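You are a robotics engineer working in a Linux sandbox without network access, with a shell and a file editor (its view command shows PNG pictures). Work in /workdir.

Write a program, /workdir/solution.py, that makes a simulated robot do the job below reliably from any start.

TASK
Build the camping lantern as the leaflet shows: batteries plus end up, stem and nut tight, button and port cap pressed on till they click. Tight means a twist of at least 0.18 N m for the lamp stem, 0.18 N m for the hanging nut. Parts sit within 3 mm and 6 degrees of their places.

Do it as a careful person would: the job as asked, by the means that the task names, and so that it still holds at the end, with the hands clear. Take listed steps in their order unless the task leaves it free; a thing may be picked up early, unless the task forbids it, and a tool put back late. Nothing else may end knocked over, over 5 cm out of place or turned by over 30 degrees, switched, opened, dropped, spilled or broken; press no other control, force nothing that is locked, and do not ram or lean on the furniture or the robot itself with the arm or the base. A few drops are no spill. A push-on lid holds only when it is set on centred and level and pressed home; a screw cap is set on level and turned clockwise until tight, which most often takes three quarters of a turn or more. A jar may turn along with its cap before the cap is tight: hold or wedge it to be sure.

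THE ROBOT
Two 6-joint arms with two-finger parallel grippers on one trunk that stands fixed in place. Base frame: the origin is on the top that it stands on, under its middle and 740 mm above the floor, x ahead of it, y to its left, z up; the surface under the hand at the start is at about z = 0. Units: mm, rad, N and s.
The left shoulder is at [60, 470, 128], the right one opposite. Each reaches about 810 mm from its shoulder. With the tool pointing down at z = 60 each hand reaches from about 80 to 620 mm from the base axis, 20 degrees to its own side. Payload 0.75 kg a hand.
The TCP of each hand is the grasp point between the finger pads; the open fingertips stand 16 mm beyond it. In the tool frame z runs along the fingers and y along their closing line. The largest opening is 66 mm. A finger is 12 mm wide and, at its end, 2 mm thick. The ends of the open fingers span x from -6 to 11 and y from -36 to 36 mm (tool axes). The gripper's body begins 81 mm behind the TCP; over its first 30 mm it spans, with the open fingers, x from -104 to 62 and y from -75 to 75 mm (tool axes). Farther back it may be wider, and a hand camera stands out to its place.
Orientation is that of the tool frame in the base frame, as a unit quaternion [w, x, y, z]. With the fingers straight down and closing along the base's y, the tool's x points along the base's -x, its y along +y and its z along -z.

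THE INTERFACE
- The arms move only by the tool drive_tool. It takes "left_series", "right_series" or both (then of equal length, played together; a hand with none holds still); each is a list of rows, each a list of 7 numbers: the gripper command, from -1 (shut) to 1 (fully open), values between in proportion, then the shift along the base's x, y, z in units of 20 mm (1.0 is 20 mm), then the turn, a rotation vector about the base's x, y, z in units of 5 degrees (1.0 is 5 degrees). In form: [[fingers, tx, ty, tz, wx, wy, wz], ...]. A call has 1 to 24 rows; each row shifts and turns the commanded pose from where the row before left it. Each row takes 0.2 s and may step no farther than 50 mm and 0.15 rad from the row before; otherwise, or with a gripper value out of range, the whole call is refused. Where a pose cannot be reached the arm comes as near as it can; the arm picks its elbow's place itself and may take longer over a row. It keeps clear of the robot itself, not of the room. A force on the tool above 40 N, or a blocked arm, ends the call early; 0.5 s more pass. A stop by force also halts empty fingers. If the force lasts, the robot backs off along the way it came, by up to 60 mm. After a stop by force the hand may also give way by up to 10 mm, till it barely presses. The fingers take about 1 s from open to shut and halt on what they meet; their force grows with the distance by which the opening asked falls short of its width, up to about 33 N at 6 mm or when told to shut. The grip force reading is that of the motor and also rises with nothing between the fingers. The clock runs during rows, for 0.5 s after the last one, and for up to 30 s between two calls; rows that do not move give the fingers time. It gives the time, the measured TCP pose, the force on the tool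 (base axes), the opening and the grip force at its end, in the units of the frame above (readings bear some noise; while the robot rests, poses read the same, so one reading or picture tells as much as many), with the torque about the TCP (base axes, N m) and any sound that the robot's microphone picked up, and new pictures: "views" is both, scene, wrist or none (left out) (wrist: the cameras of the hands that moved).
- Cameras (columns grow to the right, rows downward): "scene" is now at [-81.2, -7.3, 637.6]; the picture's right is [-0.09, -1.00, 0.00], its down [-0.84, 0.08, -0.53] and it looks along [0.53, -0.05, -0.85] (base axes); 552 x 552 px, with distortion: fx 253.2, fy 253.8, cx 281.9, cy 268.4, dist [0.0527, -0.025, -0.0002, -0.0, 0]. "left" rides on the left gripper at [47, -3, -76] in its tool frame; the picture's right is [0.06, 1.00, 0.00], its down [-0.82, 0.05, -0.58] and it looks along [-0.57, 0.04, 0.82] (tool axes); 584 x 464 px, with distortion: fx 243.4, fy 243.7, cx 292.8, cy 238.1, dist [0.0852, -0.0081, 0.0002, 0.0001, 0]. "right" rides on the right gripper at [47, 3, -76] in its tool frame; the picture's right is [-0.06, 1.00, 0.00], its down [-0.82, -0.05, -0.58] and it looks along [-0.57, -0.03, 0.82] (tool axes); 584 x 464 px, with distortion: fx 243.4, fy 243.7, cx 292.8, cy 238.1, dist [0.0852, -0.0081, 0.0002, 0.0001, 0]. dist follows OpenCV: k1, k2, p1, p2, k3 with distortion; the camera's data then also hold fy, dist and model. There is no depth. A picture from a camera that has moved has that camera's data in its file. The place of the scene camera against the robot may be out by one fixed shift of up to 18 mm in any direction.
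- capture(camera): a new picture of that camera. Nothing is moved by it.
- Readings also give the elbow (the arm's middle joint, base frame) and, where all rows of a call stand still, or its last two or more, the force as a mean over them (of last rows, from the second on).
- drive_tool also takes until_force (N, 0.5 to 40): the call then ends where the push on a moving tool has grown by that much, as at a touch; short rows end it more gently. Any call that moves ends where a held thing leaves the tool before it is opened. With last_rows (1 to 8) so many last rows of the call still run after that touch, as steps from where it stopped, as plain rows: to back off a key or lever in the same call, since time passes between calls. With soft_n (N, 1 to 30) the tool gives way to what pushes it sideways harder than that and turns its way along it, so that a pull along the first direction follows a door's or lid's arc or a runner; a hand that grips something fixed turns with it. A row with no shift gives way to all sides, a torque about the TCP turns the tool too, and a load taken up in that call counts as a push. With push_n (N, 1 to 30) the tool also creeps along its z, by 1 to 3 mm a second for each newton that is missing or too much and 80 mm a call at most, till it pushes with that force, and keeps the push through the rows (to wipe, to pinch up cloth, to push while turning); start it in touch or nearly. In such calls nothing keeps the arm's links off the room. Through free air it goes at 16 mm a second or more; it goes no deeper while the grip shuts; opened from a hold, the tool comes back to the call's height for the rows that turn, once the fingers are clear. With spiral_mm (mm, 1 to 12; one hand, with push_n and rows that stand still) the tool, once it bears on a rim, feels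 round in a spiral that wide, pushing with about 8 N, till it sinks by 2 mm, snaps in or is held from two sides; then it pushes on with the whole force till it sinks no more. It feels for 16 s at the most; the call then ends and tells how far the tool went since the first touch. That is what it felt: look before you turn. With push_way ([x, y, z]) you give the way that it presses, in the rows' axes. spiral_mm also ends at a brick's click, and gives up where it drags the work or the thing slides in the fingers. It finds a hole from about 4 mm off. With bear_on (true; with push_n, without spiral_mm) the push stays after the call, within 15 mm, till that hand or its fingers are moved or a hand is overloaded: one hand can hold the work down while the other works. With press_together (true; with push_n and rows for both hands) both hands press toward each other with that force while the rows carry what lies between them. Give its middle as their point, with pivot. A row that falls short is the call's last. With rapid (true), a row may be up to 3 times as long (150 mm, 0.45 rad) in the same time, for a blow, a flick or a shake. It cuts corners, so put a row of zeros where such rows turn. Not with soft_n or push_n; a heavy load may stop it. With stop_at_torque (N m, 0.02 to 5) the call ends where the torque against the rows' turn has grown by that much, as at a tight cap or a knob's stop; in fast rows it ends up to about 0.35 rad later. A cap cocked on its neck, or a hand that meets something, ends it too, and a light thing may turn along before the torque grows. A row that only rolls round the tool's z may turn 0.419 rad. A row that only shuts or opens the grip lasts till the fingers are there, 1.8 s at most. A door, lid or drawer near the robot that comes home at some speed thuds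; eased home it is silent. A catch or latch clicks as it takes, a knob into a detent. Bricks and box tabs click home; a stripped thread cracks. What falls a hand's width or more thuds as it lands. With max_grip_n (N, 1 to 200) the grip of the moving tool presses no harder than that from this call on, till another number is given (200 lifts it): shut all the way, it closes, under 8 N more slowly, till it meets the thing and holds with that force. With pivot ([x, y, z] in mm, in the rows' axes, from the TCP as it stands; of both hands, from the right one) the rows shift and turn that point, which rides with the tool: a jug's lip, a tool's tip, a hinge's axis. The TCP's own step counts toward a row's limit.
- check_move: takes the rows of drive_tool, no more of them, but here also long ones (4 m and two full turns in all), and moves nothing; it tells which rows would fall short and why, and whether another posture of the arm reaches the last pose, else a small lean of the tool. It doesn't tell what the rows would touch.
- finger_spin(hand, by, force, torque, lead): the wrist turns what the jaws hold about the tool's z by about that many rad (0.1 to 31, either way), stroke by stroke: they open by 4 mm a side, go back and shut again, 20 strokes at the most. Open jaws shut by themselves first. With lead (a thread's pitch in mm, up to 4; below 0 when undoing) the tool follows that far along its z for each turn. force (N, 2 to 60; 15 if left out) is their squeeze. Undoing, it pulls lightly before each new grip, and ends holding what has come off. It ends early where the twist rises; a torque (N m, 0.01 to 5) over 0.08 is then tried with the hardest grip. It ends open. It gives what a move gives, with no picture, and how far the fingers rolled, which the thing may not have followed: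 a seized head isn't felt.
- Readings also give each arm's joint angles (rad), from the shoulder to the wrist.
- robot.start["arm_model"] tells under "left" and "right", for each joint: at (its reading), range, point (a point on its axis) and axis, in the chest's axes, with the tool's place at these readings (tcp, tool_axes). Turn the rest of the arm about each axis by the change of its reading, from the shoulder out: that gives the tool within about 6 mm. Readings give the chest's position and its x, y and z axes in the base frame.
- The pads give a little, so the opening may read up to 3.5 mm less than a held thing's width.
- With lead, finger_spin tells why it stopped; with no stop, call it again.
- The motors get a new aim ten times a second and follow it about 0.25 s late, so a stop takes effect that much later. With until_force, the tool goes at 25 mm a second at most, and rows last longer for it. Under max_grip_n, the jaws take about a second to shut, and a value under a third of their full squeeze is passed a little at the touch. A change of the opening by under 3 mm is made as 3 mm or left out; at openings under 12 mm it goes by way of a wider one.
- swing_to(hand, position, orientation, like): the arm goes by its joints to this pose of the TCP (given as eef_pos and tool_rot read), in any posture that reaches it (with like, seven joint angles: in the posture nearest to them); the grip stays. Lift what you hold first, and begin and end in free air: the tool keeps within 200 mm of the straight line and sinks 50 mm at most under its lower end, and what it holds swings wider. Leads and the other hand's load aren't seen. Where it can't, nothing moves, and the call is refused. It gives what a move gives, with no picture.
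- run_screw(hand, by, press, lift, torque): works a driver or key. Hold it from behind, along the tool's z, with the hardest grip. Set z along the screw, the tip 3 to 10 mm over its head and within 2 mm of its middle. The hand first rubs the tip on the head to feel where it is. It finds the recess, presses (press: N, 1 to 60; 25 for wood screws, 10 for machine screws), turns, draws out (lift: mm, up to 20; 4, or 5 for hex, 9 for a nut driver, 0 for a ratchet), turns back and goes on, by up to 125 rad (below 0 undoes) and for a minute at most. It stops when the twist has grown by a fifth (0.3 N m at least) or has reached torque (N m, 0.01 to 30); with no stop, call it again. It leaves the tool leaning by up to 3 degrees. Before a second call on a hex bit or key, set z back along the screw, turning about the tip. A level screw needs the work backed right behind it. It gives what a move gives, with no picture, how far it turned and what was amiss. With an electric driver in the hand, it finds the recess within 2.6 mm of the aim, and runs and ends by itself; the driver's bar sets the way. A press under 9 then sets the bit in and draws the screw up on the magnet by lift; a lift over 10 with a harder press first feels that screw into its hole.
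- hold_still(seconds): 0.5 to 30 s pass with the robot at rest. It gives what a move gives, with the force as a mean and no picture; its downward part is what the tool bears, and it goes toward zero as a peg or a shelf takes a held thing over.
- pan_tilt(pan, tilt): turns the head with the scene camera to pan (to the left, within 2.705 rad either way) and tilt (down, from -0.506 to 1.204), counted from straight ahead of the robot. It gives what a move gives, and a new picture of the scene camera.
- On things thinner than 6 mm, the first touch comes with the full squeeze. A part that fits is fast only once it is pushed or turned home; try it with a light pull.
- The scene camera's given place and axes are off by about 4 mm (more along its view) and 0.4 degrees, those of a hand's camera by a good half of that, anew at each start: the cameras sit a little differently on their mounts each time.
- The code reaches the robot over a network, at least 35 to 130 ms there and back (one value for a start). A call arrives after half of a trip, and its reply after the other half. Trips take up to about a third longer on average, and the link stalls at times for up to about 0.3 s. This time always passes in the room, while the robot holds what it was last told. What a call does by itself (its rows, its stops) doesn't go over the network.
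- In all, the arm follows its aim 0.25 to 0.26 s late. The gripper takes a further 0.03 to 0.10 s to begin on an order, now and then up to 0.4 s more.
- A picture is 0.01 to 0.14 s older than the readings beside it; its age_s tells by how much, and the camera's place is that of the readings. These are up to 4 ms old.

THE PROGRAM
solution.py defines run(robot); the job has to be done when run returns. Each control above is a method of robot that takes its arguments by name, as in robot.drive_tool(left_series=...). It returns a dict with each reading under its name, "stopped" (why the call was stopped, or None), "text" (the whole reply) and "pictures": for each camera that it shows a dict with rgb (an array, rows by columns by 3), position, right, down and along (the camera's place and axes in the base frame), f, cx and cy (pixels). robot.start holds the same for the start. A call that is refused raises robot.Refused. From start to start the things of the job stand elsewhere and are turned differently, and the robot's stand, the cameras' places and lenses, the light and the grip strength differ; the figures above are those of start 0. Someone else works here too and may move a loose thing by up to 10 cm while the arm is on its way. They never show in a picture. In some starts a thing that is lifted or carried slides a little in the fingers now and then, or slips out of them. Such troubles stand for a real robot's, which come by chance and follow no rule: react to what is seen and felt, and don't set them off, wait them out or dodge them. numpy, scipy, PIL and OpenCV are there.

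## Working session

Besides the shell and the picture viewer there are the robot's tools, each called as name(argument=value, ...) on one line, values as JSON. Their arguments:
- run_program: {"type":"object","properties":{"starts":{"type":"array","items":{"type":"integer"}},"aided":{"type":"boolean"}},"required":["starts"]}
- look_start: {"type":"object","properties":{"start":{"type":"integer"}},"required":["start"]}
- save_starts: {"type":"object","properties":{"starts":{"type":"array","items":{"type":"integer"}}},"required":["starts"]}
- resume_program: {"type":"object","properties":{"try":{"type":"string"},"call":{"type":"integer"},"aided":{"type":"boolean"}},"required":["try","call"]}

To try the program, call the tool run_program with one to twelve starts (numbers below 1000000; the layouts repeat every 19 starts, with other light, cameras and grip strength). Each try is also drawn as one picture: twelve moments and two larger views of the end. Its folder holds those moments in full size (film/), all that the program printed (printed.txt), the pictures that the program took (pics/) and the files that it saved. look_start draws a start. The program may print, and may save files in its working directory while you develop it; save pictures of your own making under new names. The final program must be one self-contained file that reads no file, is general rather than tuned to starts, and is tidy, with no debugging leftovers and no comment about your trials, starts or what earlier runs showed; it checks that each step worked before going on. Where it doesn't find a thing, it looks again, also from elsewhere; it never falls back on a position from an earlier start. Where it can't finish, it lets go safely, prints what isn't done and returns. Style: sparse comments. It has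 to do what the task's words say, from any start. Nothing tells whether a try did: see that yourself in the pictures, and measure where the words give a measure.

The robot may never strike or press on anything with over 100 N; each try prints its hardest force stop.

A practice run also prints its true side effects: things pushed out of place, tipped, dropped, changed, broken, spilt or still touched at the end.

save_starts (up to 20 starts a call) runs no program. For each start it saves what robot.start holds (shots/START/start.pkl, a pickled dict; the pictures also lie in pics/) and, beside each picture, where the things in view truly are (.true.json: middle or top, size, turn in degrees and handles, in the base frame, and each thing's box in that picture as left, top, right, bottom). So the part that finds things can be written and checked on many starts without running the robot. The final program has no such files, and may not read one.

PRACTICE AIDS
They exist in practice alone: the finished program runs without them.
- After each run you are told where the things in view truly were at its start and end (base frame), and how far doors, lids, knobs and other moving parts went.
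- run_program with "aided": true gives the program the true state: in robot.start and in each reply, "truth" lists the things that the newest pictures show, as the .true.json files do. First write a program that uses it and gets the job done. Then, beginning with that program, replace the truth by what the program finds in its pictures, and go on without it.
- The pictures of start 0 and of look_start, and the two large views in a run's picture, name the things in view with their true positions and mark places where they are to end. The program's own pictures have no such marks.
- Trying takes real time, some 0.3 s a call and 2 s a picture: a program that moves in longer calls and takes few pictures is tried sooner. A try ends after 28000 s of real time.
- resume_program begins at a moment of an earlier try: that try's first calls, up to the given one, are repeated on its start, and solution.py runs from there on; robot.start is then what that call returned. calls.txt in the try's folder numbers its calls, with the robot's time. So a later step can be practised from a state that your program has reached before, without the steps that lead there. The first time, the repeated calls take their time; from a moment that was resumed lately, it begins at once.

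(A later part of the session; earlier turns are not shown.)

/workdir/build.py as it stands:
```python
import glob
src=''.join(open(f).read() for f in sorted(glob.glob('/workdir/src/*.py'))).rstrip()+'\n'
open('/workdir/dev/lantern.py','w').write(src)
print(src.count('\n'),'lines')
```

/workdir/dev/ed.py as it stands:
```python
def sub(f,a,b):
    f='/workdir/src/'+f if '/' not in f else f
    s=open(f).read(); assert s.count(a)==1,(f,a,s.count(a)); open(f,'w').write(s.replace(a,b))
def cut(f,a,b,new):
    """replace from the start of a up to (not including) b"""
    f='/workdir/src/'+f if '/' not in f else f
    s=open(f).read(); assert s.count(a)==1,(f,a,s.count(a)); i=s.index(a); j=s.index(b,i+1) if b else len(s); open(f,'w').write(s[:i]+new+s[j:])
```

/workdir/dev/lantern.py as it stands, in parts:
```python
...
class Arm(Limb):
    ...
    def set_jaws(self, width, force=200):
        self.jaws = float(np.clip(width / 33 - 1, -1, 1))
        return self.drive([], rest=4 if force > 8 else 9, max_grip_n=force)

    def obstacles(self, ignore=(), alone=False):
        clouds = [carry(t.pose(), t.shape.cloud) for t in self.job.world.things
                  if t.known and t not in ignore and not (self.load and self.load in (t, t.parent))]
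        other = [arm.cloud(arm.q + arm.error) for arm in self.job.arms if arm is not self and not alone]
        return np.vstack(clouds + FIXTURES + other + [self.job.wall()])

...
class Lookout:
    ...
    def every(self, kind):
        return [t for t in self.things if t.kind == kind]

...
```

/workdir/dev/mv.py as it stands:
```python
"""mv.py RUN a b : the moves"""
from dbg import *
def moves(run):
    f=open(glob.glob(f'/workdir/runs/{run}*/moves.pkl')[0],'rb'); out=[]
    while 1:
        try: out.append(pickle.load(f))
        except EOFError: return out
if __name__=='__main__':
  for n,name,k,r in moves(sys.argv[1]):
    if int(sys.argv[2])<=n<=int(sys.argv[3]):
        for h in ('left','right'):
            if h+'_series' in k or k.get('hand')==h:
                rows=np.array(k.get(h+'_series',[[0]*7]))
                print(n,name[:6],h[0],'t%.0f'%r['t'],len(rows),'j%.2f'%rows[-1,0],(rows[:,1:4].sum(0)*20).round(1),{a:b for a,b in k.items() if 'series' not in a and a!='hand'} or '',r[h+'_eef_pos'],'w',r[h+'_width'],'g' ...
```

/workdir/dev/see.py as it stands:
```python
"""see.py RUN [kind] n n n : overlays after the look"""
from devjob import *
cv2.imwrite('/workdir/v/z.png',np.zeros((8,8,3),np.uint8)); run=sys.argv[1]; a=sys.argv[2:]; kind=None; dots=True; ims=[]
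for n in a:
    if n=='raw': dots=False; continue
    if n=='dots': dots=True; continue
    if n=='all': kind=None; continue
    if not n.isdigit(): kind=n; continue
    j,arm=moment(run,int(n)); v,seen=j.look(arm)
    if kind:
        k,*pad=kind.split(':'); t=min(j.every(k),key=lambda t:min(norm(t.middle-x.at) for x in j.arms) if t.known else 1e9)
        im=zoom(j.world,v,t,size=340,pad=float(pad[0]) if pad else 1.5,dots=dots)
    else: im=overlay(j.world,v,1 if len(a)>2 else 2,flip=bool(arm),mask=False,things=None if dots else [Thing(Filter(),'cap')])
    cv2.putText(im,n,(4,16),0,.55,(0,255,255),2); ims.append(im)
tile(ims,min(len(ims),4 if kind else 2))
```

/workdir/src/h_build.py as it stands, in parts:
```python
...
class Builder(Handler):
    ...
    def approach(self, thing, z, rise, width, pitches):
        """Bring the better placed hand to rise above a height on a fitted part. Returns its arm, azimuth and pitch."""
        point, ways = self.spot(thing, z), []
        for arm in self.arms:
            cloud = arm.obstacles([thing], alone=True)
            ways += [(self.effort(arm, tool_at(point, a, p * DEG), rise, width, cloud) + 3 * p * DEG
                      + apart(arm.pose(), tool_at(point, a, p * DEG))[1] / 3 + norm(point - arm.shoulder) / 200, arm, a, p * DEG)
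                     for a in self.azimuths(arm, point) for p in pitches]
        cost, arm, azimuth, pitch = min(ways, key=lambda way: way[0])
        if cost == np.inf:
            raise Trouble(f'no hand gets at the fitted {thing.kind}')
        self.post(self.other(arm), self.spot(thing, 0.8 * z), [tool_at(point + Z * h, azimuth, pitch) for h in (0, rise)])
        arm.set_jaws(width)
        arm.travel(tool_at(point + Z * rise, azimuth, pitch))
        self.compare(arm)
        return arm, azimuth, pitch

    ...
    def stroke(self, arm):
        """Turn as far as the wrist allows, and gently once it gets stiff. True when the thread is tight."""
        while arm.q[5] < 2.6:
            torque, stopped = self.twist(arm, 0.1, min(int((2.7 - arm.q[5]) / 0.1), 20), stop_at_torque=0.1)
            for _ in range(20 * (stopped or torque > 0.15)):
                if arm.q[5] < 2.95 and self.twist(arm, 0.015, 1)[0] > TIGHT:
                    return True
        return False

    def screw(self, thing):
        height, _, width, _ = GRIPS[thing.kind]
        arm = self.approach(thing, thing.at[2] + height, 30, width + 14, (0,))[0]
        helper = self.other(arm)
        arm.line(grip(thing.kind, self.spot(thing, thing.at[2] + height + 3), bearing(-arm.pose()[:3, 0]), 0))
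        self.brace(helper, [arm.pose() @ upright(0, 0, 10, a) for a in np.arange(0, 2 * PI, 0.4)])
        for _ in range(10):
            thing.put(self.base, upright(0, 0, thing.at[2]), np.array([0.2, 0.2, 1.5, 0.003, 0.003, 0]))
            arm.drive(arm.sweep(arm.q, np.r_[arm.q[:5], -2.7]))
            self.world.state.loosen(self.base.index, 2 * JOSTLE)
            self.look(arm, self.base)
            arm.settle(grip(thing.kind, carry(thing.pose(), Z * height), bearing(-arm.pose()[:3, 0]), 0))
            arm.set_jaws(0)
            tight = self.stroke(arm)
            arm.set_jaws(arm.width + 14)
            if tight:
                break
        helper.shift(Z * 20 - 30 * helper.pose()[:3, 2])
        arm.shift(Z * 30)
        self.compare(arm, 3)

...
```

run_program(starts=[20])

```text
start 20: the program ran to its end; ended at 699 s after 334 calls; force stops 0; side effects: none; picture: runs/027_start20/film.png
truly, at the start (base frame, mm): lantern base middle [188.0, -11.0, 50.0], turned -43.0 degrees; large battery middle [328.0, -215.0, 25.0], turned -156.0 degrees; guard rod middle [320.0, 348.0, 88.0], turned -80.0 degrees; large battery middle [122.0, 197.0, 25.0], turned 13.0 degrees; guard rod middle [362.0, 356.0, 88.0], turned -80.0 degrees; large battery middle [290.0, 272.0, 25.0], turned -177.0 degrees; guard rod middle [405.0, 364.0, 88.0], turned -80.0 degrees; large battery middle [348.0, 287.0, 25.0], turned -30.0 degrees; guard rod middle [447.0, 372.0, 88.0], turned -80.0 degrees; battery cover middle [393.0, 185.0, 23.0], turned -19.0 degrees; diffuser tube middle [106.0, 257.0, 37.0], turned 58.0 degrees; globe seal middle [443.0, -160.0, 4.0], turned 2.0 degrees; lantern globe middle [572.0, -185.0, 50.0], turned -9.0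 degrees; reflector disc middle [372.0, -8.0, 12.0], turned -151.0 degrees; lantern hood middle [597.0, -352.0, 20.0], turned 158.0 degrees; lamp stem middle [502.0, 382.0, 76.0], turned -80.0 degrees
truly, at the end (base frame, mm): lantern base middle [145.0, 67.0, 50.0], turned -45.0 degrees; large battery middle [328.0, -215.0, 25.0], turned -156.0 degrees; guard rod middle [318.0, 348.0, 88.0], turned -79.0 degrees; large battery middle [126.0, 200.0, 25.0], turned 15.0 degrees; guard rod middle [360.0, 356.0, 88.0], turned -79.0 degrees; large battery middle [290.0, 272.0, 25.0], turned -177.0 degrees; guard rod middle [403.0, 364.0, 88.0], turned -79.0 degrees; large battery middle [348.0, 287.0, 25.0], turned -30.0 degrees; guard rod middle [445.0, 372.0, 88.0], turned -79.0 degrees; battery cover middle [160.0, 80.0, 65.0], turned -43.0 degrees; diffuser tube middle [106.0, 257.0, 37.0], turned 58.0 degrees; globe seal middle [163.0, 79.0, 90.0], turned -39.0 degrees; lantern globe middle [572.0, -185.0, 50.0], turned -9.0 degrees; reflector disc middle [372.0, -8.0, 12.0], turned -151.0 degrees; lantern hood middle [597.0, -352.0, 20.0], turned 158.0 degrees; lamp stem middle [40.0, 150.0, 13.0], turned -101.0 degrees
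84 install cover [ 0.7  0.4 42.1] tilt 0.3
  152 drive_tool heard: thud
271 install stem [-0.   0.  93.8] tilt 0.0
330 approach seal     TROUBLE no hand gets at the fitted seal
331 approach seal     TROUBLE no hand gets at the fitted seal
332 approach seal     TROUBLE no hand gets at the fitted seal
333 approach seal     TROUBLE no hand gets at the fitted seal
334 approach seal     TROUBLE no hand gets at the fitted seal
FAILED 334 Trouble('no hand gets at the fitted seal') [('insist', 1521), ('install', 1504), ('slide_seal', 1425), ('approach', 1408)]
MARK 334
```

```bash
cd /workdir && cut -c1-260 runs/027_start20/log.txt | sed -n 1,90p
```

```text
2 survey 

2 park l
3 park l 

3 park r
5 park r 
  7 look s  
7 survey  
  10 look l base:0.86,2 cove:0.84,1 
  12 look l !base:0.10,8 

12 survey 

12 park l
14 park l 

14 park r
15 park r 
  17 look s leaf:0.94,1 hood:0.72,0 cove:0.75,0 !rack !rod
17 survey  
  20 look l base:0.83,1 cove:0.78,1 
  22 look l base:0.83,1 
  25 look l base:0.83,2 cove:0.81,0 

25 park l
27 park l 
  30 look r base:0.88,3 refl:0.80,3 
  32 look r base:0.84,2 cove:0.81,1 
  35 look r base:0.82,1 

35 park r
37 park r 

37 install cover
  38 look s leaf:0.92,0 base:0.76,0 hood:0.73,0 

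38 pick l cover -41 0
  40 look l cove:0.88,1 leaf:0.76,13 
  42 look l cove:0.81,2 leaf:0.85,7 
  46 look l cove:0.80,1 leaf:0.81,6 
  55 look l cove:0.77,2 leaf:0.79,3  (array([ 85.9, 240.2,  55.1]), 0.6, True, 48.2)
55 pick l cover -41 0 w48.2

55 post r  
57 post r 
  59 look l base:0.93,3 cove:0.66,0  (array([  4.4,  -3. , 120.6]), 0.7, True, 48.2)
  60 look r base:0.78,4 cove:0.79,7 refl:0.49,2  (array([  4. ,  -3. , 119.7]), 0.8, True, 48.2)
(1.7 0.4 111.0 F4)(1.0 0.8 99.2 F4)(0.0 0.2 89.5 F4)  64 look l base:0.93,0 cove:0.64,0  (array([-0.2,  0.5, 89.7]), 0.3, True, 48.2)
  65 look r base:0.77,1 cove:0.89,1 refl:0.54,1  (array([-0.2,  0.5, 89.6]), 0.4, True, 48.2)
(-0.8 -0.9 87.4 F4)(-0.8 -0.1 83.3 F2)(-0.6 0.3 82.3 F4)(0.0 0.2 80.7 F3)(0.6 1.1 79.9 F2)(1.2 0.7 77.1 F3)(0.2 -0.5 74.5 F0)(0.6 -0.4 67.9 F4)(-0.4 -0.1 59.5 F4)(-0.4 -0.5 52.1 F4)(-0.5 0.2 44.4 F4)(0.1 0.0 41.4 F10)  78 look l base:0.82,1 cove:0.63,0  (array
  79 look r base:0.74,1 cove:0.73,1 refl:0.53,1  (array([ 0.7,  0.3, 42. ]), 0.1, True, 48.2)

79 release l base
80 release l base 
  82 look l base:0.86,0 cove:0.61,0 
  83 look r base:0.77,1 cove:0.78,1 refl:0.61,0 
84 install cover [ 0.7  0.4 42.1] tilt 0.3

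84 install stem
  85 look s leaf:0.76,0 base:0.67,0 hood:0.74,0 !cove

85 pick l stem 48 0
  87 look l stem:0.79,5 leaf:0.45,8 rack:0.50,8 
  89 look l stem:0.76,1 leaf:0.61,2 rack:0.55,3 
  93 look l stem:0.84,1 !leaf:0.43,0 
  98 look l stem:0.78,4 leaf:0.46,4 !rack:0.32,14  (array([ 19.1, 457. ,  61.3]), 2.2, True, 24.6)
98 pick l stem 48 0 w24.6

98 post r  
99 post r 
  102 look l base:0.88,1 cove:0.59,1 stem:0.70,1  (array([ -2.3,  -1.6, 121.2]), 1.7, True, 24.6)
  103 look r base:0.67,0 cove:0.78,5 stem:0.47,2  (array([ -1.4,  -2.1, 121. ]), 1.4, True, 24.6)
(-0.9 1.7 110.5 F2)(0.1 0.5 108.8 F2)  106 look l base:0.83,0 cove:0.58,1 stem:0.69,0  (array([ -0.5,   1.1, 108.8]), 0.2, True, 24.6)
  107 look r base:0.69,1 cove:0.79,1 stem:0.58,2  (array([  0.4,   0.7, 108.7]), 0.4, True, 24.6)
(-0.6 0.9 108.7 F2)(-0.6 0.9 106.3 F2)(0.6 -0.5 105.1 F5)(-0.3 -1.4 103.2 F4)(0.3 -0.1 100.8 F5)(0.3 0.0 99.5 F6)(-1.1 0.5 96.5 F4)(-0.2 -0.3 94.6 F4)(0.1 -0.0 92.8 F11)  117 look l base:0.87,0 cove:0.55,0  (array([-1.8,  0.8, 92.7]), 2.1, True, 24.6)
  118 look r base:0.69,1 cove:0.77,0 stem:0.75,1  (array([-1. ,  0.5, 92.5]), 1.6, True, 24.6)

118 release l base
119 release l base 
  121 look l base:0.89,0 cove:0.54,0 stem:0.60,4 
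  122 look r base:0.68,1 cove:0.78,0 stem:0.54,5 

123 approach stem    

123 post r  
124 post r 
  127 look l base:0.88,0 cove:0.53,0 stem:0.54,1 
  128 look r base:0.89,0 cove:0.82,2 stem:0.59,5 !batt
```

View /workdir/runs/027_start20/film.png

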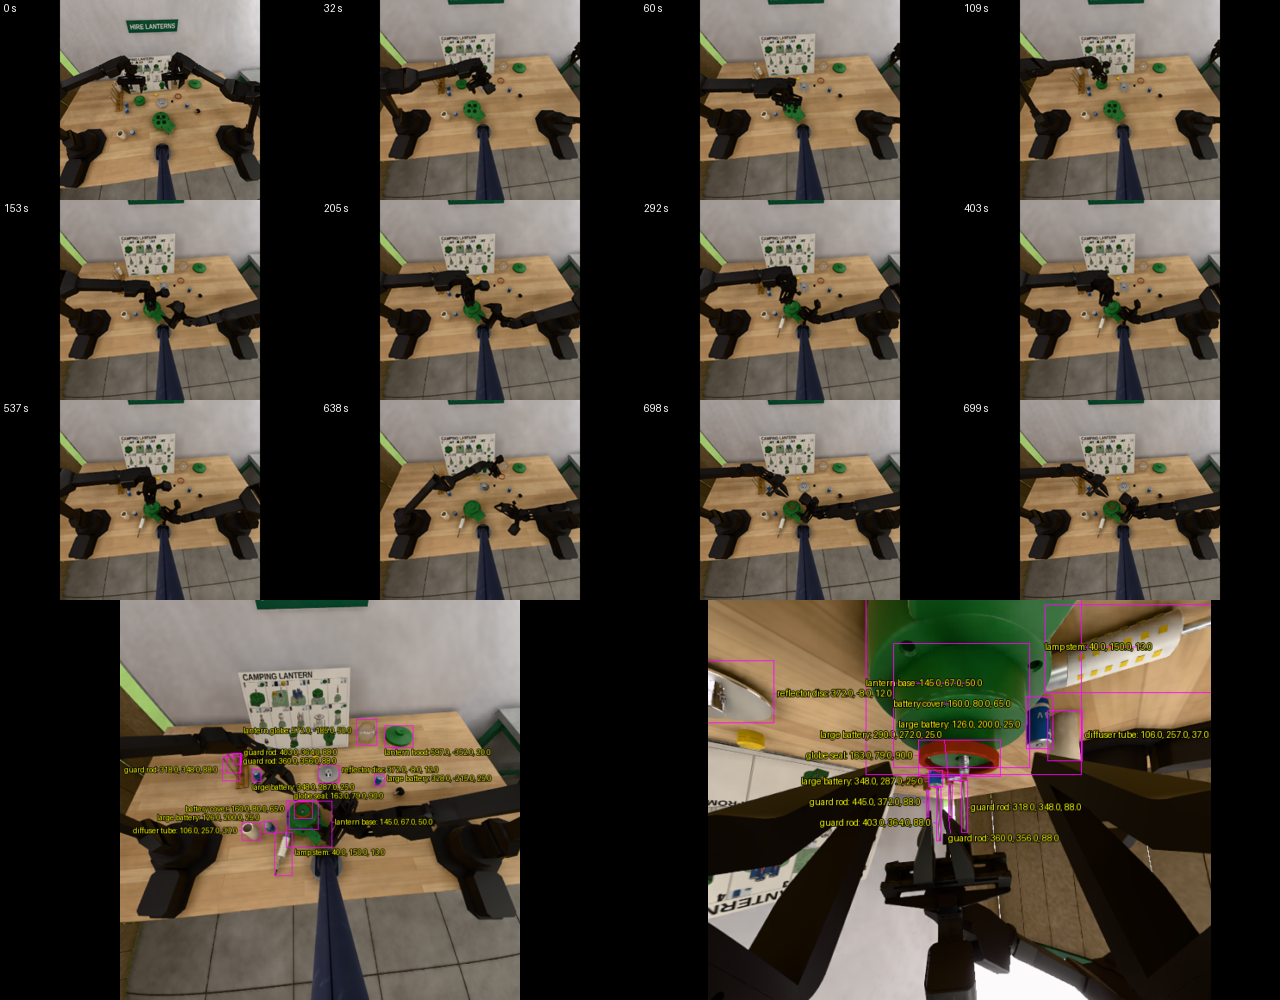

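```bash
cd /workdir && cut -c1-300 runs/027_start20/log.txt | sed -n 91,140p; cd dev; python mv.py 027 125 160 T | cut -c1-220; python see.py 027 stem:1.3 128 138 147 153
```

```text
128 approach stem 

129 brace r 
138 brace r 
  141 look l base:0.86,0 cove:0.53,1 stem:0.72,4 !batt
[-39.0 0.02 z170.0][76.1 -0.01 z169.3][150.9 0.02 z170.5]  152 drive_tool heard: thud
  156 look l base:0.86,0 cove:0.63,2 !stem:0.05,117 !batt
[-40.3 -0.00 z166.4][74.7 0.03 z165.7][149.7 0.02 z166.3]  167 look l base:0.84,0 cove:0.62,0 !stem:0.14,7 
[-40.8 0.07 z167.3][74.5 0.00 z165.8][149.3 0.00 z166.6]  179 look l base:0.84,0 cove:0.63,1 !stem:0.15,6 
[-40.6 0.05 z166.7][74.6 0.01 z166.7][149.6 0.02 z167.5]  192 look l base:0.85,0 cove:0.64,1 !stem:0.10,23 
[-39.8 0.02 z170.3][75.1 -0.01 z170.0][150.3 0.01 z170.0]  207 look l base:0.83,0 cove:0.64,1 !stem:0.09,3 
[-41.4 0.06 z169.2][73.9 -0.01 z167.7][154.6 0.02 z168.8]  222 look l base:0.82,0 cove:0.62,0 !stem:0.09,0 
[-41.4 0.03 z167.1][73.7 0.01 z167.0][154.7 -0.01 z166.7]  234 look l base:0.81,0 cove:0.63,0 !stem:0.15,7 
[-41.1 0.02 z166.4][74.1 -0.00 z166.7][154.7 0.05 z167.0]  246 look l base:0.83,0 cove:0.64,0 !stem:0.09,16 
[-39.9 -0.01 z166.8][75.2 0.01 z167.2][150.3 0.03 z167.4]  259 look l base:0.82,0 cove:0.62,1 !stem:0.06,7 
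[-40.5 0.04 z166.7][74.7 0.03 z167.1][149.9 0.01 z166.8]  270 look l base:0.84,0 cove:0.64,0 !stem:0.16,10 
  271 look r base:0.82,3 cove:0.82,2 !stem:0.06,0 
271 install stem [-0.   0.  93.8] tilt 0.0

271 install seal
  272 look s leaf:0.96,0 base:0.68,0 hood:0.73,0 

272 pick l seal -74 50
  275 look l seal:0.74,6 !glob
  277 look l seal:0.60,4 !hood !glob
  281 look l seal:0.61,0 !hood
  290 look l seal:0.68,1 !hood (array([368.8,  38.9,  55.1]), 1.4, True, 3.6)
290 pick l seal -74 50 w3.6

290 post r  
293 post r 
  296 look l   (array([  4.4,  -2.9, 257.1]), 2.0, True, 3.6)
  297 look r base:0.84,1 cove:0.73,0 !stem:0.16,52 !batt (array([  3.7,  -2.9, 257.1]), 2.0, None, 3.6)
(-1.1 -0.8 245.0 F-0)(-1.2 -0.9 235.8 F5)(1.2 -0.0 224.0 F5)(-0.6 0.3 210.5 F6)(-0.8 0.4 198.7 F6)(-0.0 0.3 186.7 F5)(-1.0 -0.6 176.2 F4)(0.1 -0.8 164.1 F5)(0.3 -0.5 152.5 F6)(0.0 0.5 139.7 F6)(-0.4 0.5 126.8 F4)(-1.2 0.4 115.2 F5)(0.4 -0.2 103.8 F4)(0.5 -0.3 98.2 F4)  312 look l base:0.90,1 cove:0.
  313 look r base:0.83,2 cove:0.70,0 !stem:0.15,0 !batt (array([ 1.9, -0.5, 99.8]), 0.1, True, 3.6)
(0.6 -0.0 97.1 F5)(0.4 0.5 95.1 F5)(0.5 -0.2 93.1 F5)(-0.3 -0.4 89.9 F4)(-0.7 -0.4 88.8 F4)(-0.4 -0.3 87.9 F7)(0.1 -0.6 87.7 F9)(0.6 -1.0 87.8 F8)(0.8 -1.0 87.5 F12)(1.1 -0.3 85.1 F12)  324 look l base:0.91,0 cove:0.81,7  (array([ 1.5, -0.9, 85.6]), 1.0, True, 3.6)
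  325 look r base:0.83,2 cove:0.64,2 !stem:0.11,0 !batt (array([ 1.6, -0.4, 85.8]), 0.9, True, 3.6)

325 release l base
326 release l base 
  328 look l base:0.96,0 cove:0.78,0 !stem
  329 look r base:0.85,1 cove:0.66,1 !stem:0.19,0 !batt !seal

330 approach seal    
330 approach seal     TROUBLE no hand gets at the fitted seal
330 install seal TROUBLE no hand gets at the fitted seal

330 install seal
  331 look s leaf:0.91,0 base:0.66,0 hood:0.73,0 !cove !stem !seal

125 drive_ l t218 4 j0.18 [0. 0. 0.] {'max_grip_n': 200} [159.1, 79.0, 204.4] w 39.5 g 0.1 F [1.5, -5.6, -3.1] T [0.14, -0.07, -0.03]  
126 drive_ l t219 4 j0.18 [ 1.8 -4.6 -8.9]  [160.5, 75.9, 201.3] w 39.5 g 0.0 F [-1.6, 3.7, -3.5] T [0.02, 0.08, 0.04]  
129 drive_ l t221 5 j0.18 [ -2.2   2.1 -42.8]  [159.9, 76.9, 166.1] w 39.5 g 0.2 F [0.1, -2.6, 4.3] T [0.23, 0.18, -0.01]  
130 drive_ r t227 24 j-1.00 [  -4.4 -193.2  -17.7]  [118.8, -190.3, 134.7] w 0.0 g 22.7 F [0.2, -5.8, -3.5] T [0.06, 0.0, 0.07]  
131 drive_ r t233 24 j-1.00 [ -4.9 101.3  -2. ]  [115.4, -89.1, 131.7] w 0.0 g 22.4 F [1.6, -7.9, -1.1] T [0.1, 0.07, 0.17]  
132 drive_ r t238 23 j-1.00 [ -7.8  90.8 -43.3]  [107.2, -0.6, 89.0] w 0.0 g 22.5 F [0.6, -8.2, 3.1] T [0.0, 0.05, -0.21]  
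133 drive_ r t239 5 j-1.00 [  9.3  23.3 -31.2]  [114.0, 23.6, 56.2] w 0.0 g 23.0 F [-1.2, -7.3, 4.1] T [-0.02, -0.11, -0.29]  
134 drive_ r t241 4 j-1.00 [ 2.9 -4.3 -4. ]  [115.1, 23.4, 56.4] w 0.0 g 22.8 F [0.7, -0.5, 2.6] T [-0.02, 0.12, 0.24]  
135 drive_ r t242 4 j-1.00 [ 0.9 -0.4 -0.9]  [117.8, 22.0, 56.3] w 0.0 g 22.3 F [0.1, 0.9, 3.5] T [-0.05, 0.26, 0.13]  
136 drive_ r t244 4 j-1.00 [-2.1  4.1  2.1]  [117.5, 22.2, 54.2] w 0.0 g 23.7 F [-1.0, -7.0, 3.3] T [0.01, -0.15, -0.21]  
137 drive_ r t245 4 j-1.00 [-1.9  0.7  0.8]  [116.1, 23.4, 54.9] w 0.0 g 22.7 F [0.2, -6.9, 3.8] T [-0.03, 0.24, 0.09]  
138 drive_ r t247 8 j-1.00 [0. 0. 0.] {'push_n': 12, 'push_way': [0, 0, -1], 'bear_on': True} [116.0, 29.6, 51.8] w 0.0 g 22.5 F [0.9, -6.2, 13.0] T [0.06, 0.08, 0.09]  
139 drive_ l t253 24 j0.18 [0. 0. 0.]  [159.5, 77.7, 160.9] w 39.5 g 0.1 F [-4.0, 11.6, -4.2] T [-0.25, -0.12, -0.05]  
140 drive_ l t254 2 j0.18 [0. 0. 0.]  [159.8, 77.8, 160.7] w 39.5 g 0.1 F [-1.7, 6.0, -2.8] T [-0.22, 0.02, -0.03]  
142 drive_ l t255 4 j0.18 [ 0.8 -0.1  9.8]  [161.0, 74.6, 165.9] w 39.5 g 0.0 F [3.5, -15.7, 2.5] T [0.33, -0.04, 0.04]  
143 drive_ l t257 4 j0.18 [-0.9  1.3 -0.8]  [161.0, 75.7, 165.9] w 39.5 g 0.0 F [3.7, -14.4, 3.5] T [0.28, 0.0, -0.02]  
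144 drive_ l t258 4 j0.18 [-1.8  0.3 -0.8]  [160.9, 76.0, 165.7] w 39.5 g 0.1 F [3.8, -14.9, 2.7] T [0.3, -0.04, -0.04]  
145 drive_ l t260 4 j0.18 [-0.8  0.3 -0.6]  [158.9, 76.1, 164.1] w 39.5 g 0.0 F [3.4, -14.4, 2.3] T [0.24, 0.15, 0.0]  
146 drive_ l t261 4 j0.18 [ 1.6 -0.9  3.6]  [160.2, 77.9, 164.0] w 39.5 g 0.0 F [0.9, -3.3, -5.2] T [-0.25, 0.03, -0.03]  
147 drive_ l t262 4 j0.18 [-0.3 -1.   0.6]  [159.4, 77.2, 163.8] w 39.5 g 0.0 F [0.3, -0.8, -6.0] T [-0.27, 0.04, -0.02]  
148 drive_ l t264 4 j-1.00 [0. 0. 0.] {'max_grip_n': 200} [159.9, 78.2, 164.2] w 24.6 g 33.2 F [0.9, 0.0, -0.6] T [-0.24, -0.1, -0.01]  
149 drive_ l t270 23 j-1.00 [0. 0. 0.] {'stop_at_torque': 0.1} [159.2, 77.8, 172.9] w 24.6 g 33.5 F [-3.7, 12.1, -4.3] T [-0.22, 0.03, 0.02]  
150 drive_ l t275 23 j-1.00 [0. 0. 0.] {'stop_at_torque': 0.1} [158.1, 78.2, 172.2] w 24.6 g 33.2 F [-3.0, 8.2, -2.4] T [0.08, -0.01, -0.01]  
151 drive_ l t278 16 j-1.00 [0. 0. 0.] {'stop_at_torque': 0.1} [158.1, 77.4, 173.4] w 24.6 g 33.1 F [-3.5, 10.0, -4.2] T [-0.08, -0.02, 0.02]  
152 drive_ l t281 4 j0.17 [0. 0. 0.] {'max_grip_n': 200} [157.9, 77.3, 173.4] w 38.6 g 0.1 F [0.3, 0.2, -1.4] T [-0.2, -0.17, -0.02]  thud
153 drive_ l t286 24 j0.17 [0. 0. 0.]  [158.1, 77.8, 173.3] w 38.6 g 0.1 F [-4.2, 12.1, -5.5] T [-0.3, -0.06, 0.02]  
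154 drive_ l t292 24 j0.17 [0. 0. 0.]  [157.9, 76.6, 173.1] w 38.6 g 0.0 F [-1.7, 5.1, -2.2] T [-0.06, -0.13, -0.02]  
155 drive_ l t293 2 j0.17 [0. 0. 0.]  [157.8, 76.9, 173.1] w 38.6 g 0.0 F [-3.5, 9.8, -3.3] T [-0.29, -0.06, 0.01]  
157 drive_ l t294 4 j0.17 [ 1.6  1.8 -7.3]  [161.5, 76.5, 161.1] w 38.6 g 0.1 F [4.6, -15.3, 2.0] T [0.25, 0.15, -0.03]  
158 drive_ l t296 4 j0.17 [-0.9  0.9  2.5]  [160.8, 77.8, 164.3] w 38.6 g 0.0 F [4.7, -15.4, 2.4] T [0.17, 0.14, 0.01]  
159 drive_ l t298 4 j-1.00 [0. 0. 0.] {'max_grip_n': 200} [160.8, 77.8, 164.3] w 0.0 g 25.8 F [2.8, -11.8, 1.2] T [0.01, 0.15, -0.03]  
160 drive_ l t303 23 j-1.00 [0. 0. 0.] {'stop_at_torque': 0.1} [159.4, 80.5, 169.3] w 0.0 g 25.3 F [-2.0, 10.2, -4.3] T [-0.05, 0.07, 0.0]  
```

View /workdir/v/z.png

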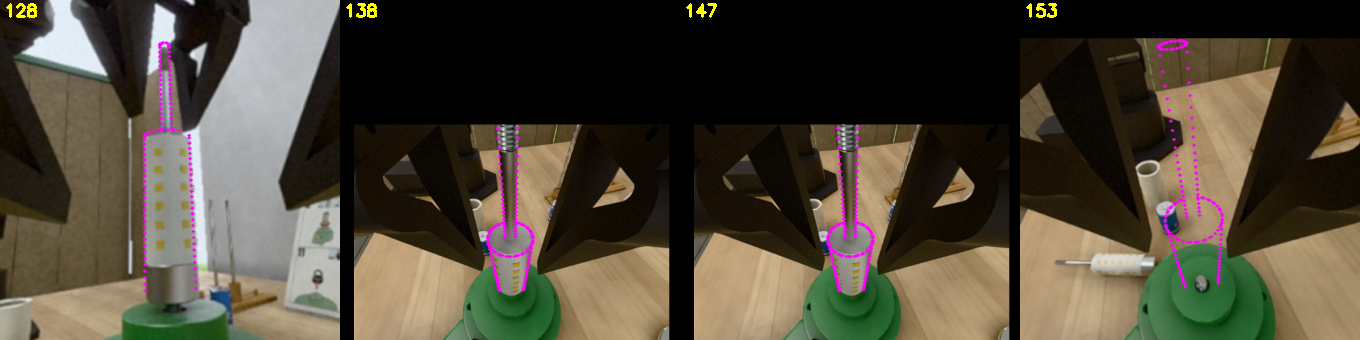

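```bash
cd /workdir/dev && python - <<'EOF'
from ed import *
sub('h_build.py',"stop_at_torque=0.1)","stop_at_torque=0.1, push_n=3)")
sub('h_build.py',"cloud = arm.obstacles([thing], alone=True)\n            ways +=","cloud = arm.obstacles([thing] + self.every('cover'), alone=True)\n            ways +=")
sub('h_build.py',"""            arm.set_jaws(0)
            tight""","""            arm.set_jaws(0)
            if arm.width < width - 6:
                raise RuntimeError('gone')
            tight""")
EOF
cd .. && python build.py
```

```text
1533 lines
```

run_program(starts=[20])

```text
start 20: the program ran to its end; ended at 776 s after 416 calls; force stops 0; side effects: lamp globe is still touched; picture: runs/028_start20/film.png
truly, at the start (base frame, mm): lantern base middle [188.0, -11.0, 50.0], turned -43.0 degrees; large battery middle [328.0, -215.0, 25.0], turned -156.0 degrees; guard rod middle [320.0, 348.0, 88.0], turned -80.0 degrees; large battery middle [122.0, 197.0, 25.0], turned 13.0 degrees; guard rod middle [362.0, 356.0, 88.0], turned -80.0 degrees; large battery middle [290.0, 272.0, 25.0], turned -177.0 degrees; guard rod middle [405.0, 364.0, 88.0], turned -80.0 degrees; large battery middle [348.0, 287.0, 25.0], turned -30.0 degrees; guard rod middle [447.0, 372.0, 88.0], turned -80.0 degrees; battery cover middle [393.0, 185.0, 23.0], turned -19.0 degrees; diffuser tube middle [106.0, 257.0, 37.0], turned 58.0 degrees; globe seal middle [443.0, -160.0, 4.0], turned 2.0 degrees; lantern globe middle [572.0, -185.0, 50.0], turned -9.0 degrees; reflector disc middle [372.0, -8.0, 12.0], turned -151.0 degrees; lantern hood middle [597.0, -352.0, 20.0], turned 158.0 degrees; lamp stem middle [502.0, 382.0, 76.0], turned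 -80.0 degrees
truly, at the end (base frame, mm): lantern base middle [189.0, -10.0, 50.0], turned -42.0 degrees; large battery middle [328.0, -215.0, 25.0], turned -156.0 degrees; guard rod middle [319.0, 348.0, 88.0], turned -79.0 degrees; large battery middle [122.0, 197.0, 25.0], turned 13.0 degrees; guard rod middle [361.0, 356.0, 88.0], turned -79.0 degrees; large battery middle [290.0, 272.0, 25.0], turned -177.0 degrees; guard rod middle [404.0, 364.0, 88.0], turned -79.0 degrees; large battery middle [348.0, 287.0, 25.0], turned -30.0 degrees; guard rod middle [446.0, 372.0, 88.0], turned -79.0 degrees; battery cover middle [203.0, 5.0, 65.0], turned -52.0 degrees; diffuser tube middle [202.0, 6.0, 125.0], turned 65.0 degrees; globe seal middle [197.0, 7.0, 86.0], turned -42.0 degrees; lantern globe middle [202.0, 5.0, 145.0], turned 39.0 degrees; reflector disc middle [372.0, -8.0, 12.0], turned -151.0 degrees; lantern hood middle [597.0, -352.0, 20.0], turned 158.0 degrees; lamp stem middle [202.0, 5.0, 156.0], turned 153.0 degrees
73 install cover [-0.6  0.5 41.8] tilt 0.2
  186 drive_tool stopped: stopped in row 9 (left hand): the torque grew by the amount asked; the
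196 install stem [-0.1 -0.  93. ] tilt 0.2
above [ 0.14  0.29 99.23] 51.8
pushed [ 6.52  0.27 87.04] 51.8
above [-0.31  0.21 99.29] 51.8
pushed [ 1.26 -0.68 74.21] 52.6
above [-0.35  0.82 97.77] 51.8
pushed [ 9.27  0.64 87.7 ] 51.8
279 install seal [ 0.   0.  79.7] tilt 0.0
335 install diffuser [-0.4  1.6 88.1] tilt 0.5
  388 drive_tool the right tool went since the first touch: [-0.8, -1.5, -2.4]
  397 drive_tool the right tool went since the first touch: [-0.6, -0.5, -0.9]
  406 drive_tool the right tool went since the first touch: [1.0, 0.7, 0.1]
  414 drive_tool the right tool went since the first touch: [0.1, 0.1, -0.9]
415 install globe TROUBLE the globe does not go on
FAILED 416 RuntimeError('still held') [('insist', 1522), ('recover', 1513)]
MARK 416
```

```bash
cd /workdir && awk '/brace r/{f=1} f' runs/028_start20/log.txt | cut -c1-330 | sed -n 1,60p | grep -v '^$'; cd dev; python mv.py 028 250 279 | cut -c1-200; python see.py 028 raw cover:1.3 249 250 254 255 262 263 269 270
```

```text
117 brace r 
121 brace r 
  124 look l base:0.86,0 cove:0.57,1 stem:0.70,4 !diff
[-39.6 0.04 z158.7][75.2 0.05 z158.3][149.5 0.04 z157.5]  135 look l base:0.85,0 cove:0.58,5 stem:0.77,5 
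[-39.9 0.05 z160.4][74.6 0.02 z159.9][148.7 0.05 z159.6][154.7 0.06 z159.5]  151 look l base:0.88,0 cove:0.59,3 stem:0.77,4 !diff
[-39.5 0.03 z161.8][75.7 0.01 z160.6][150.0 0.04 z159.6]  161 look l base:0.88,0 cove:0.54,9 stem:0.63,7 !batt
[-39.8 0.07 z161.2][74.9 0.04 z160.6][149.3 0.09 z160.0]  176 look l base:0.87,0 cove:0.55,8 stem:0.59,9 
[-39.5 0.09 z162.6][76.3 0.02 z161.1]  186 drive_tool stopped: stopped in row 9 (left hand): the torque grew by the amount asked; the
[123.3 -0.24S z160.2][123.2 -0.14 z160.2][123.2 -0.05 z160.2][123.2 0.11 z160.2][123.4 0.32 z160.2][123.9 0.34 z160.2]  195 look l base:0.86,1 cove:0.49,5 
  196 look r base:0.63,2 cove:0.71,17 !stem:0.38,0 
196 install stem [-0.1 -0.  93. ] tilt 0.2
196 install seal
  197 look s base:0.74,1 hood:0.72,0 
197 pick l seal -74 50
  200 look l seal:0.82,5 !glob
  202 look l seal:0.57,2 !hood !glob
  205 look l seal:0.65,0 !hood
  213 look l seal:0.64,1 !hood (array([287.9,  46.5,  59.1]), 1.5, True, 3.4)
213 pick l seal -74 50 w3.4
213 post r  
215 post r 
  217 look l   (array([  4. ,  -4.4, 251. ]), 1.6, True, 3.4)
  218 look r base:0.85,3 cove:0.64,7 stem:0.50,1  (array([  4.2,  -3.4, 251.3]), 1.8, None, 3.4)
(1.3 -0.5 244.1 F4)(-0.5 0.4 231.2 F2)(-1.6 -0.3 222.5 F6)(0.1 -0.2 210.1 F2)(0.1 -0.5 199.4 F4)(0.2 -0.6 187.5 F5)(-2.0 0.4 175.4 F5)(-1.0 0.5 163.5 F5)(-0.2 0.3 150.4 F5)(0.0 0.3 137.6 F5)(-0.3 1.0 127.3 F5)(0.1 0.4 114.9 F4)(1.8 1.2 102.7 F5)(-1.2 -0.1 96.6 F4)  233 look l base:0.85,1 cove:0.62,12  (array([-1.7,  1.2, 94.1]),
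  234 look r base:0.83,5 cove:0.64,4  (array([-1.7,  1.4, 94.1]), 0.9, True, 3.4)
(-1.6 1.4 91.4 F0)(0.3 0.4 91.5 F6)(1.0 0.2 89.3 F5)(-0.1 0.5 86.2 F5)(0.7 -0.2 85.6 F6)(0.7 -0.2 85.3 F5)  241 look l base:0.89,1 cove:0.75,10  (array([ 0.7, -0.7, 85.7]), 0.6, True, 3.4)
  242 look r base:0.80,7 cove:0.62,1 stem:0.54,0  (array([ 0.8, -0.5, 85.8]), 0.6, True, 3.4)
242 release l base
243 release l base 
  245 look l base:0.89,0 cove:0.80,4 
  246 look r base:0.84,1 cove:0.57,1 stem:0.54,0 
247 approach seal    
247 post r  
249 post r 
  252 look l base:0.97,0 cove:0.93,1 
  253 look r base:0.82,2 cove:0.60,2 stem:0.70,0 
253 approach seal 
  259 look l base:0.91,1 cove:0.61,5 !stem !seal
  260 look r base:0.81,4 cove:0.59,1 stem:0.65,0 !seal
  267 look l base:0.81,0 cove:0.64,7 !stem !seal
  268 look r base:0.77,3 cove:0.56,1 stem:0.61,0 !seal
  277 look l base:0.84,0 cove:0.83,3 !stem !seal
  278 look r base:0.77,2 cove:0.64,1 stem:0.63,0 !seal
279 install seal [ 0.   0.  79.7] tilt 0.0
279 install diffuser
  280 look s leaf:0.81,0 base:0.76,0 hood:0.66,0 !seal
280 pick l diffuser -79 10
  282 look l diff:0.88,1 base:0.81,1 cove:0.69,0 
  284 look l diff:0.86,1 base:0.82,0 cove:0.66,0 
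  287 look l diff:0.82,1 base:0.77,0 cove:0.75,0 !seal
  296 look l diff:0.77,0 base:0.77,1 cove:0.63,0  (array([-240.4,  123. ,   59.7]), 0.3, True, 34.2)
296 pick l diffuser -79 10 w34.2
250 drive_ l t481 4 j0.58 [0. 0. 0.] {'max_grip_n': 200} [246.0, 33.3, 145.3] w 51.8 g 0.0 F [6.4, -7.8, -4.3]  
251 drive_ l t484 10 j0.58 [-44.8 -30.2 -17.2]  [201.7, 2.4, 139.6] w 51.8 g 0.2 F [1.4, -1.9, 4.6]  
254 drive_ l t486 4 j0.58 [  2.4   3.5 -15.5]  [202.4, 6.2, 124.4] w 51.8 g 0.1 F [1.4, -1.4, 5.5]  
255 drive_ l t487 4 j0.58 [ 0.2  0.2 -4.8]  [203.1, 6.9, 119.1] w 51.8 g 0.1 F [0.2, -0.4, 3.5]  
256 drive_ l t489 4 j0.58 [-0.3 -0.3 -1.1]  [203.0, 6.5, 117.8] w 51.8 g 0.0 F [1.0, -1.1, 3.6]  
257 drive_ l t492 12 j0.58 [0. 0. 0.] {'push_n': 14, 'push_way': [0, 0, -1]} [207.6, 2.3, 105.6] w 51.8 g 0.2 F [3.6, -1.6, 16.7]  
258 drive_ l t493 5 j0.58 [ 0.6 -1.2 41. ]  [204.4, 9.7, 116.7] w 51.8 g 0.0 F [-0.1, -1.1, -8.4]  
261 drive_ l t495 4 j0.58 [-1.8 -3.   0.9]  [202.7, 6.1, 119.0] w 51.8 g 0.0 F [0.5, -0.7, -5.2]  
262 drive_ l t496 4 j0.58 [ 0.4  3.8 -4.5]  [202.7, 5.4, 119.9] w 51.8 g 0.0 F [5.1, -8.6, -1.5]  
263 drive_ l t498 4 j0.58 [ 0.2  1.4 -1.7]  [204.0, 8.0, 117.6] w 51.8 g 0.1 F [4.5, -9.1, -1.6]  
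264 drive_ l t499 4 j0.58 [-2.5 -1.  -0.1]  [202.9, 7.7, 117.8] w 51.8 g 0.1 F [7.1, -8.0, -1.0]  
265 drive_ l t502 12 j0.58 [0. 0. 0.] {'push_n': 14, 'push_way': [0, 0, -1]} [203.3, 5.9, 92.9] w 52.6 g 2.9 F [-1.7, 9.3, 15.7]  
266 drive_ l t504 5 j0.58 [ 0.8 -0.8 34.8]  [202.9, 10.1, 99.3] w 52.1 g 0.8 F [1.2, -1.6, -9.8]  
269 drive_ l t506 4 j0.58 [-0.1 -1.5 13. ]  [202.5, 7.8, 113.4] w 51.8 g 0.2 F [-0.5, -0.9, -8.3]  
270 drive_ l t507 4 j0.58 [0.3 0.  3. ]  [201.8, 7.2, 117.2] w 51.8 g 0.1 F [0.7, -3.9, -7.5]  
271 drive_ l t509 4 j0.58 [2.6 0.9 0.3]  [203.7, 6.8, 119.3] w 51.8 g 0.0 F [-0.8, -1.9, -6.8]  
272 drive_ l t510 4 j0.58 [-2.1  3.  -4.6]  [203.5, 7.6, 119.4] w 51.8 g 0.1 F [6.4, -10.1, -1.6]  
273 drive_ l t511 4 j0.58 [-1.5 -0.7 -1.4]  [204.1, 8.8, 116.3] w 51.8 g 0.0 F [8.6, -11.1, -3.1]  
274 drive_ l t513 4 j0.58 [ 0.8 -3.1  4.3]  [203.2, 8.5, 116.4] w 51.8 g 0.1 F [2.4, -0.7, -5.8]  
275 drive_ l t516 12 j0.58 [0. 0. 0.] {'push_n': 14, 'push_way': [0, 0, -1]} [209.7, 2.4, 106.3] w 51.8 g 0.1 F [4.4, 0.1, 17.0]  
276 drive_ l t517 5 j0.58 [-1.2  1.3 30.7]  [202.7, 9.6, 104.9] w 52.1 g 1.1 F [0.5, -3.8, -9.5]  
279 drive_ l t520 6 j0.58 [21.6 42.8 -4. ]  [222.6, 48.4, 109.7] w 51.8 g 0.1 F [7.7, -11.0, -5.1]  
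```

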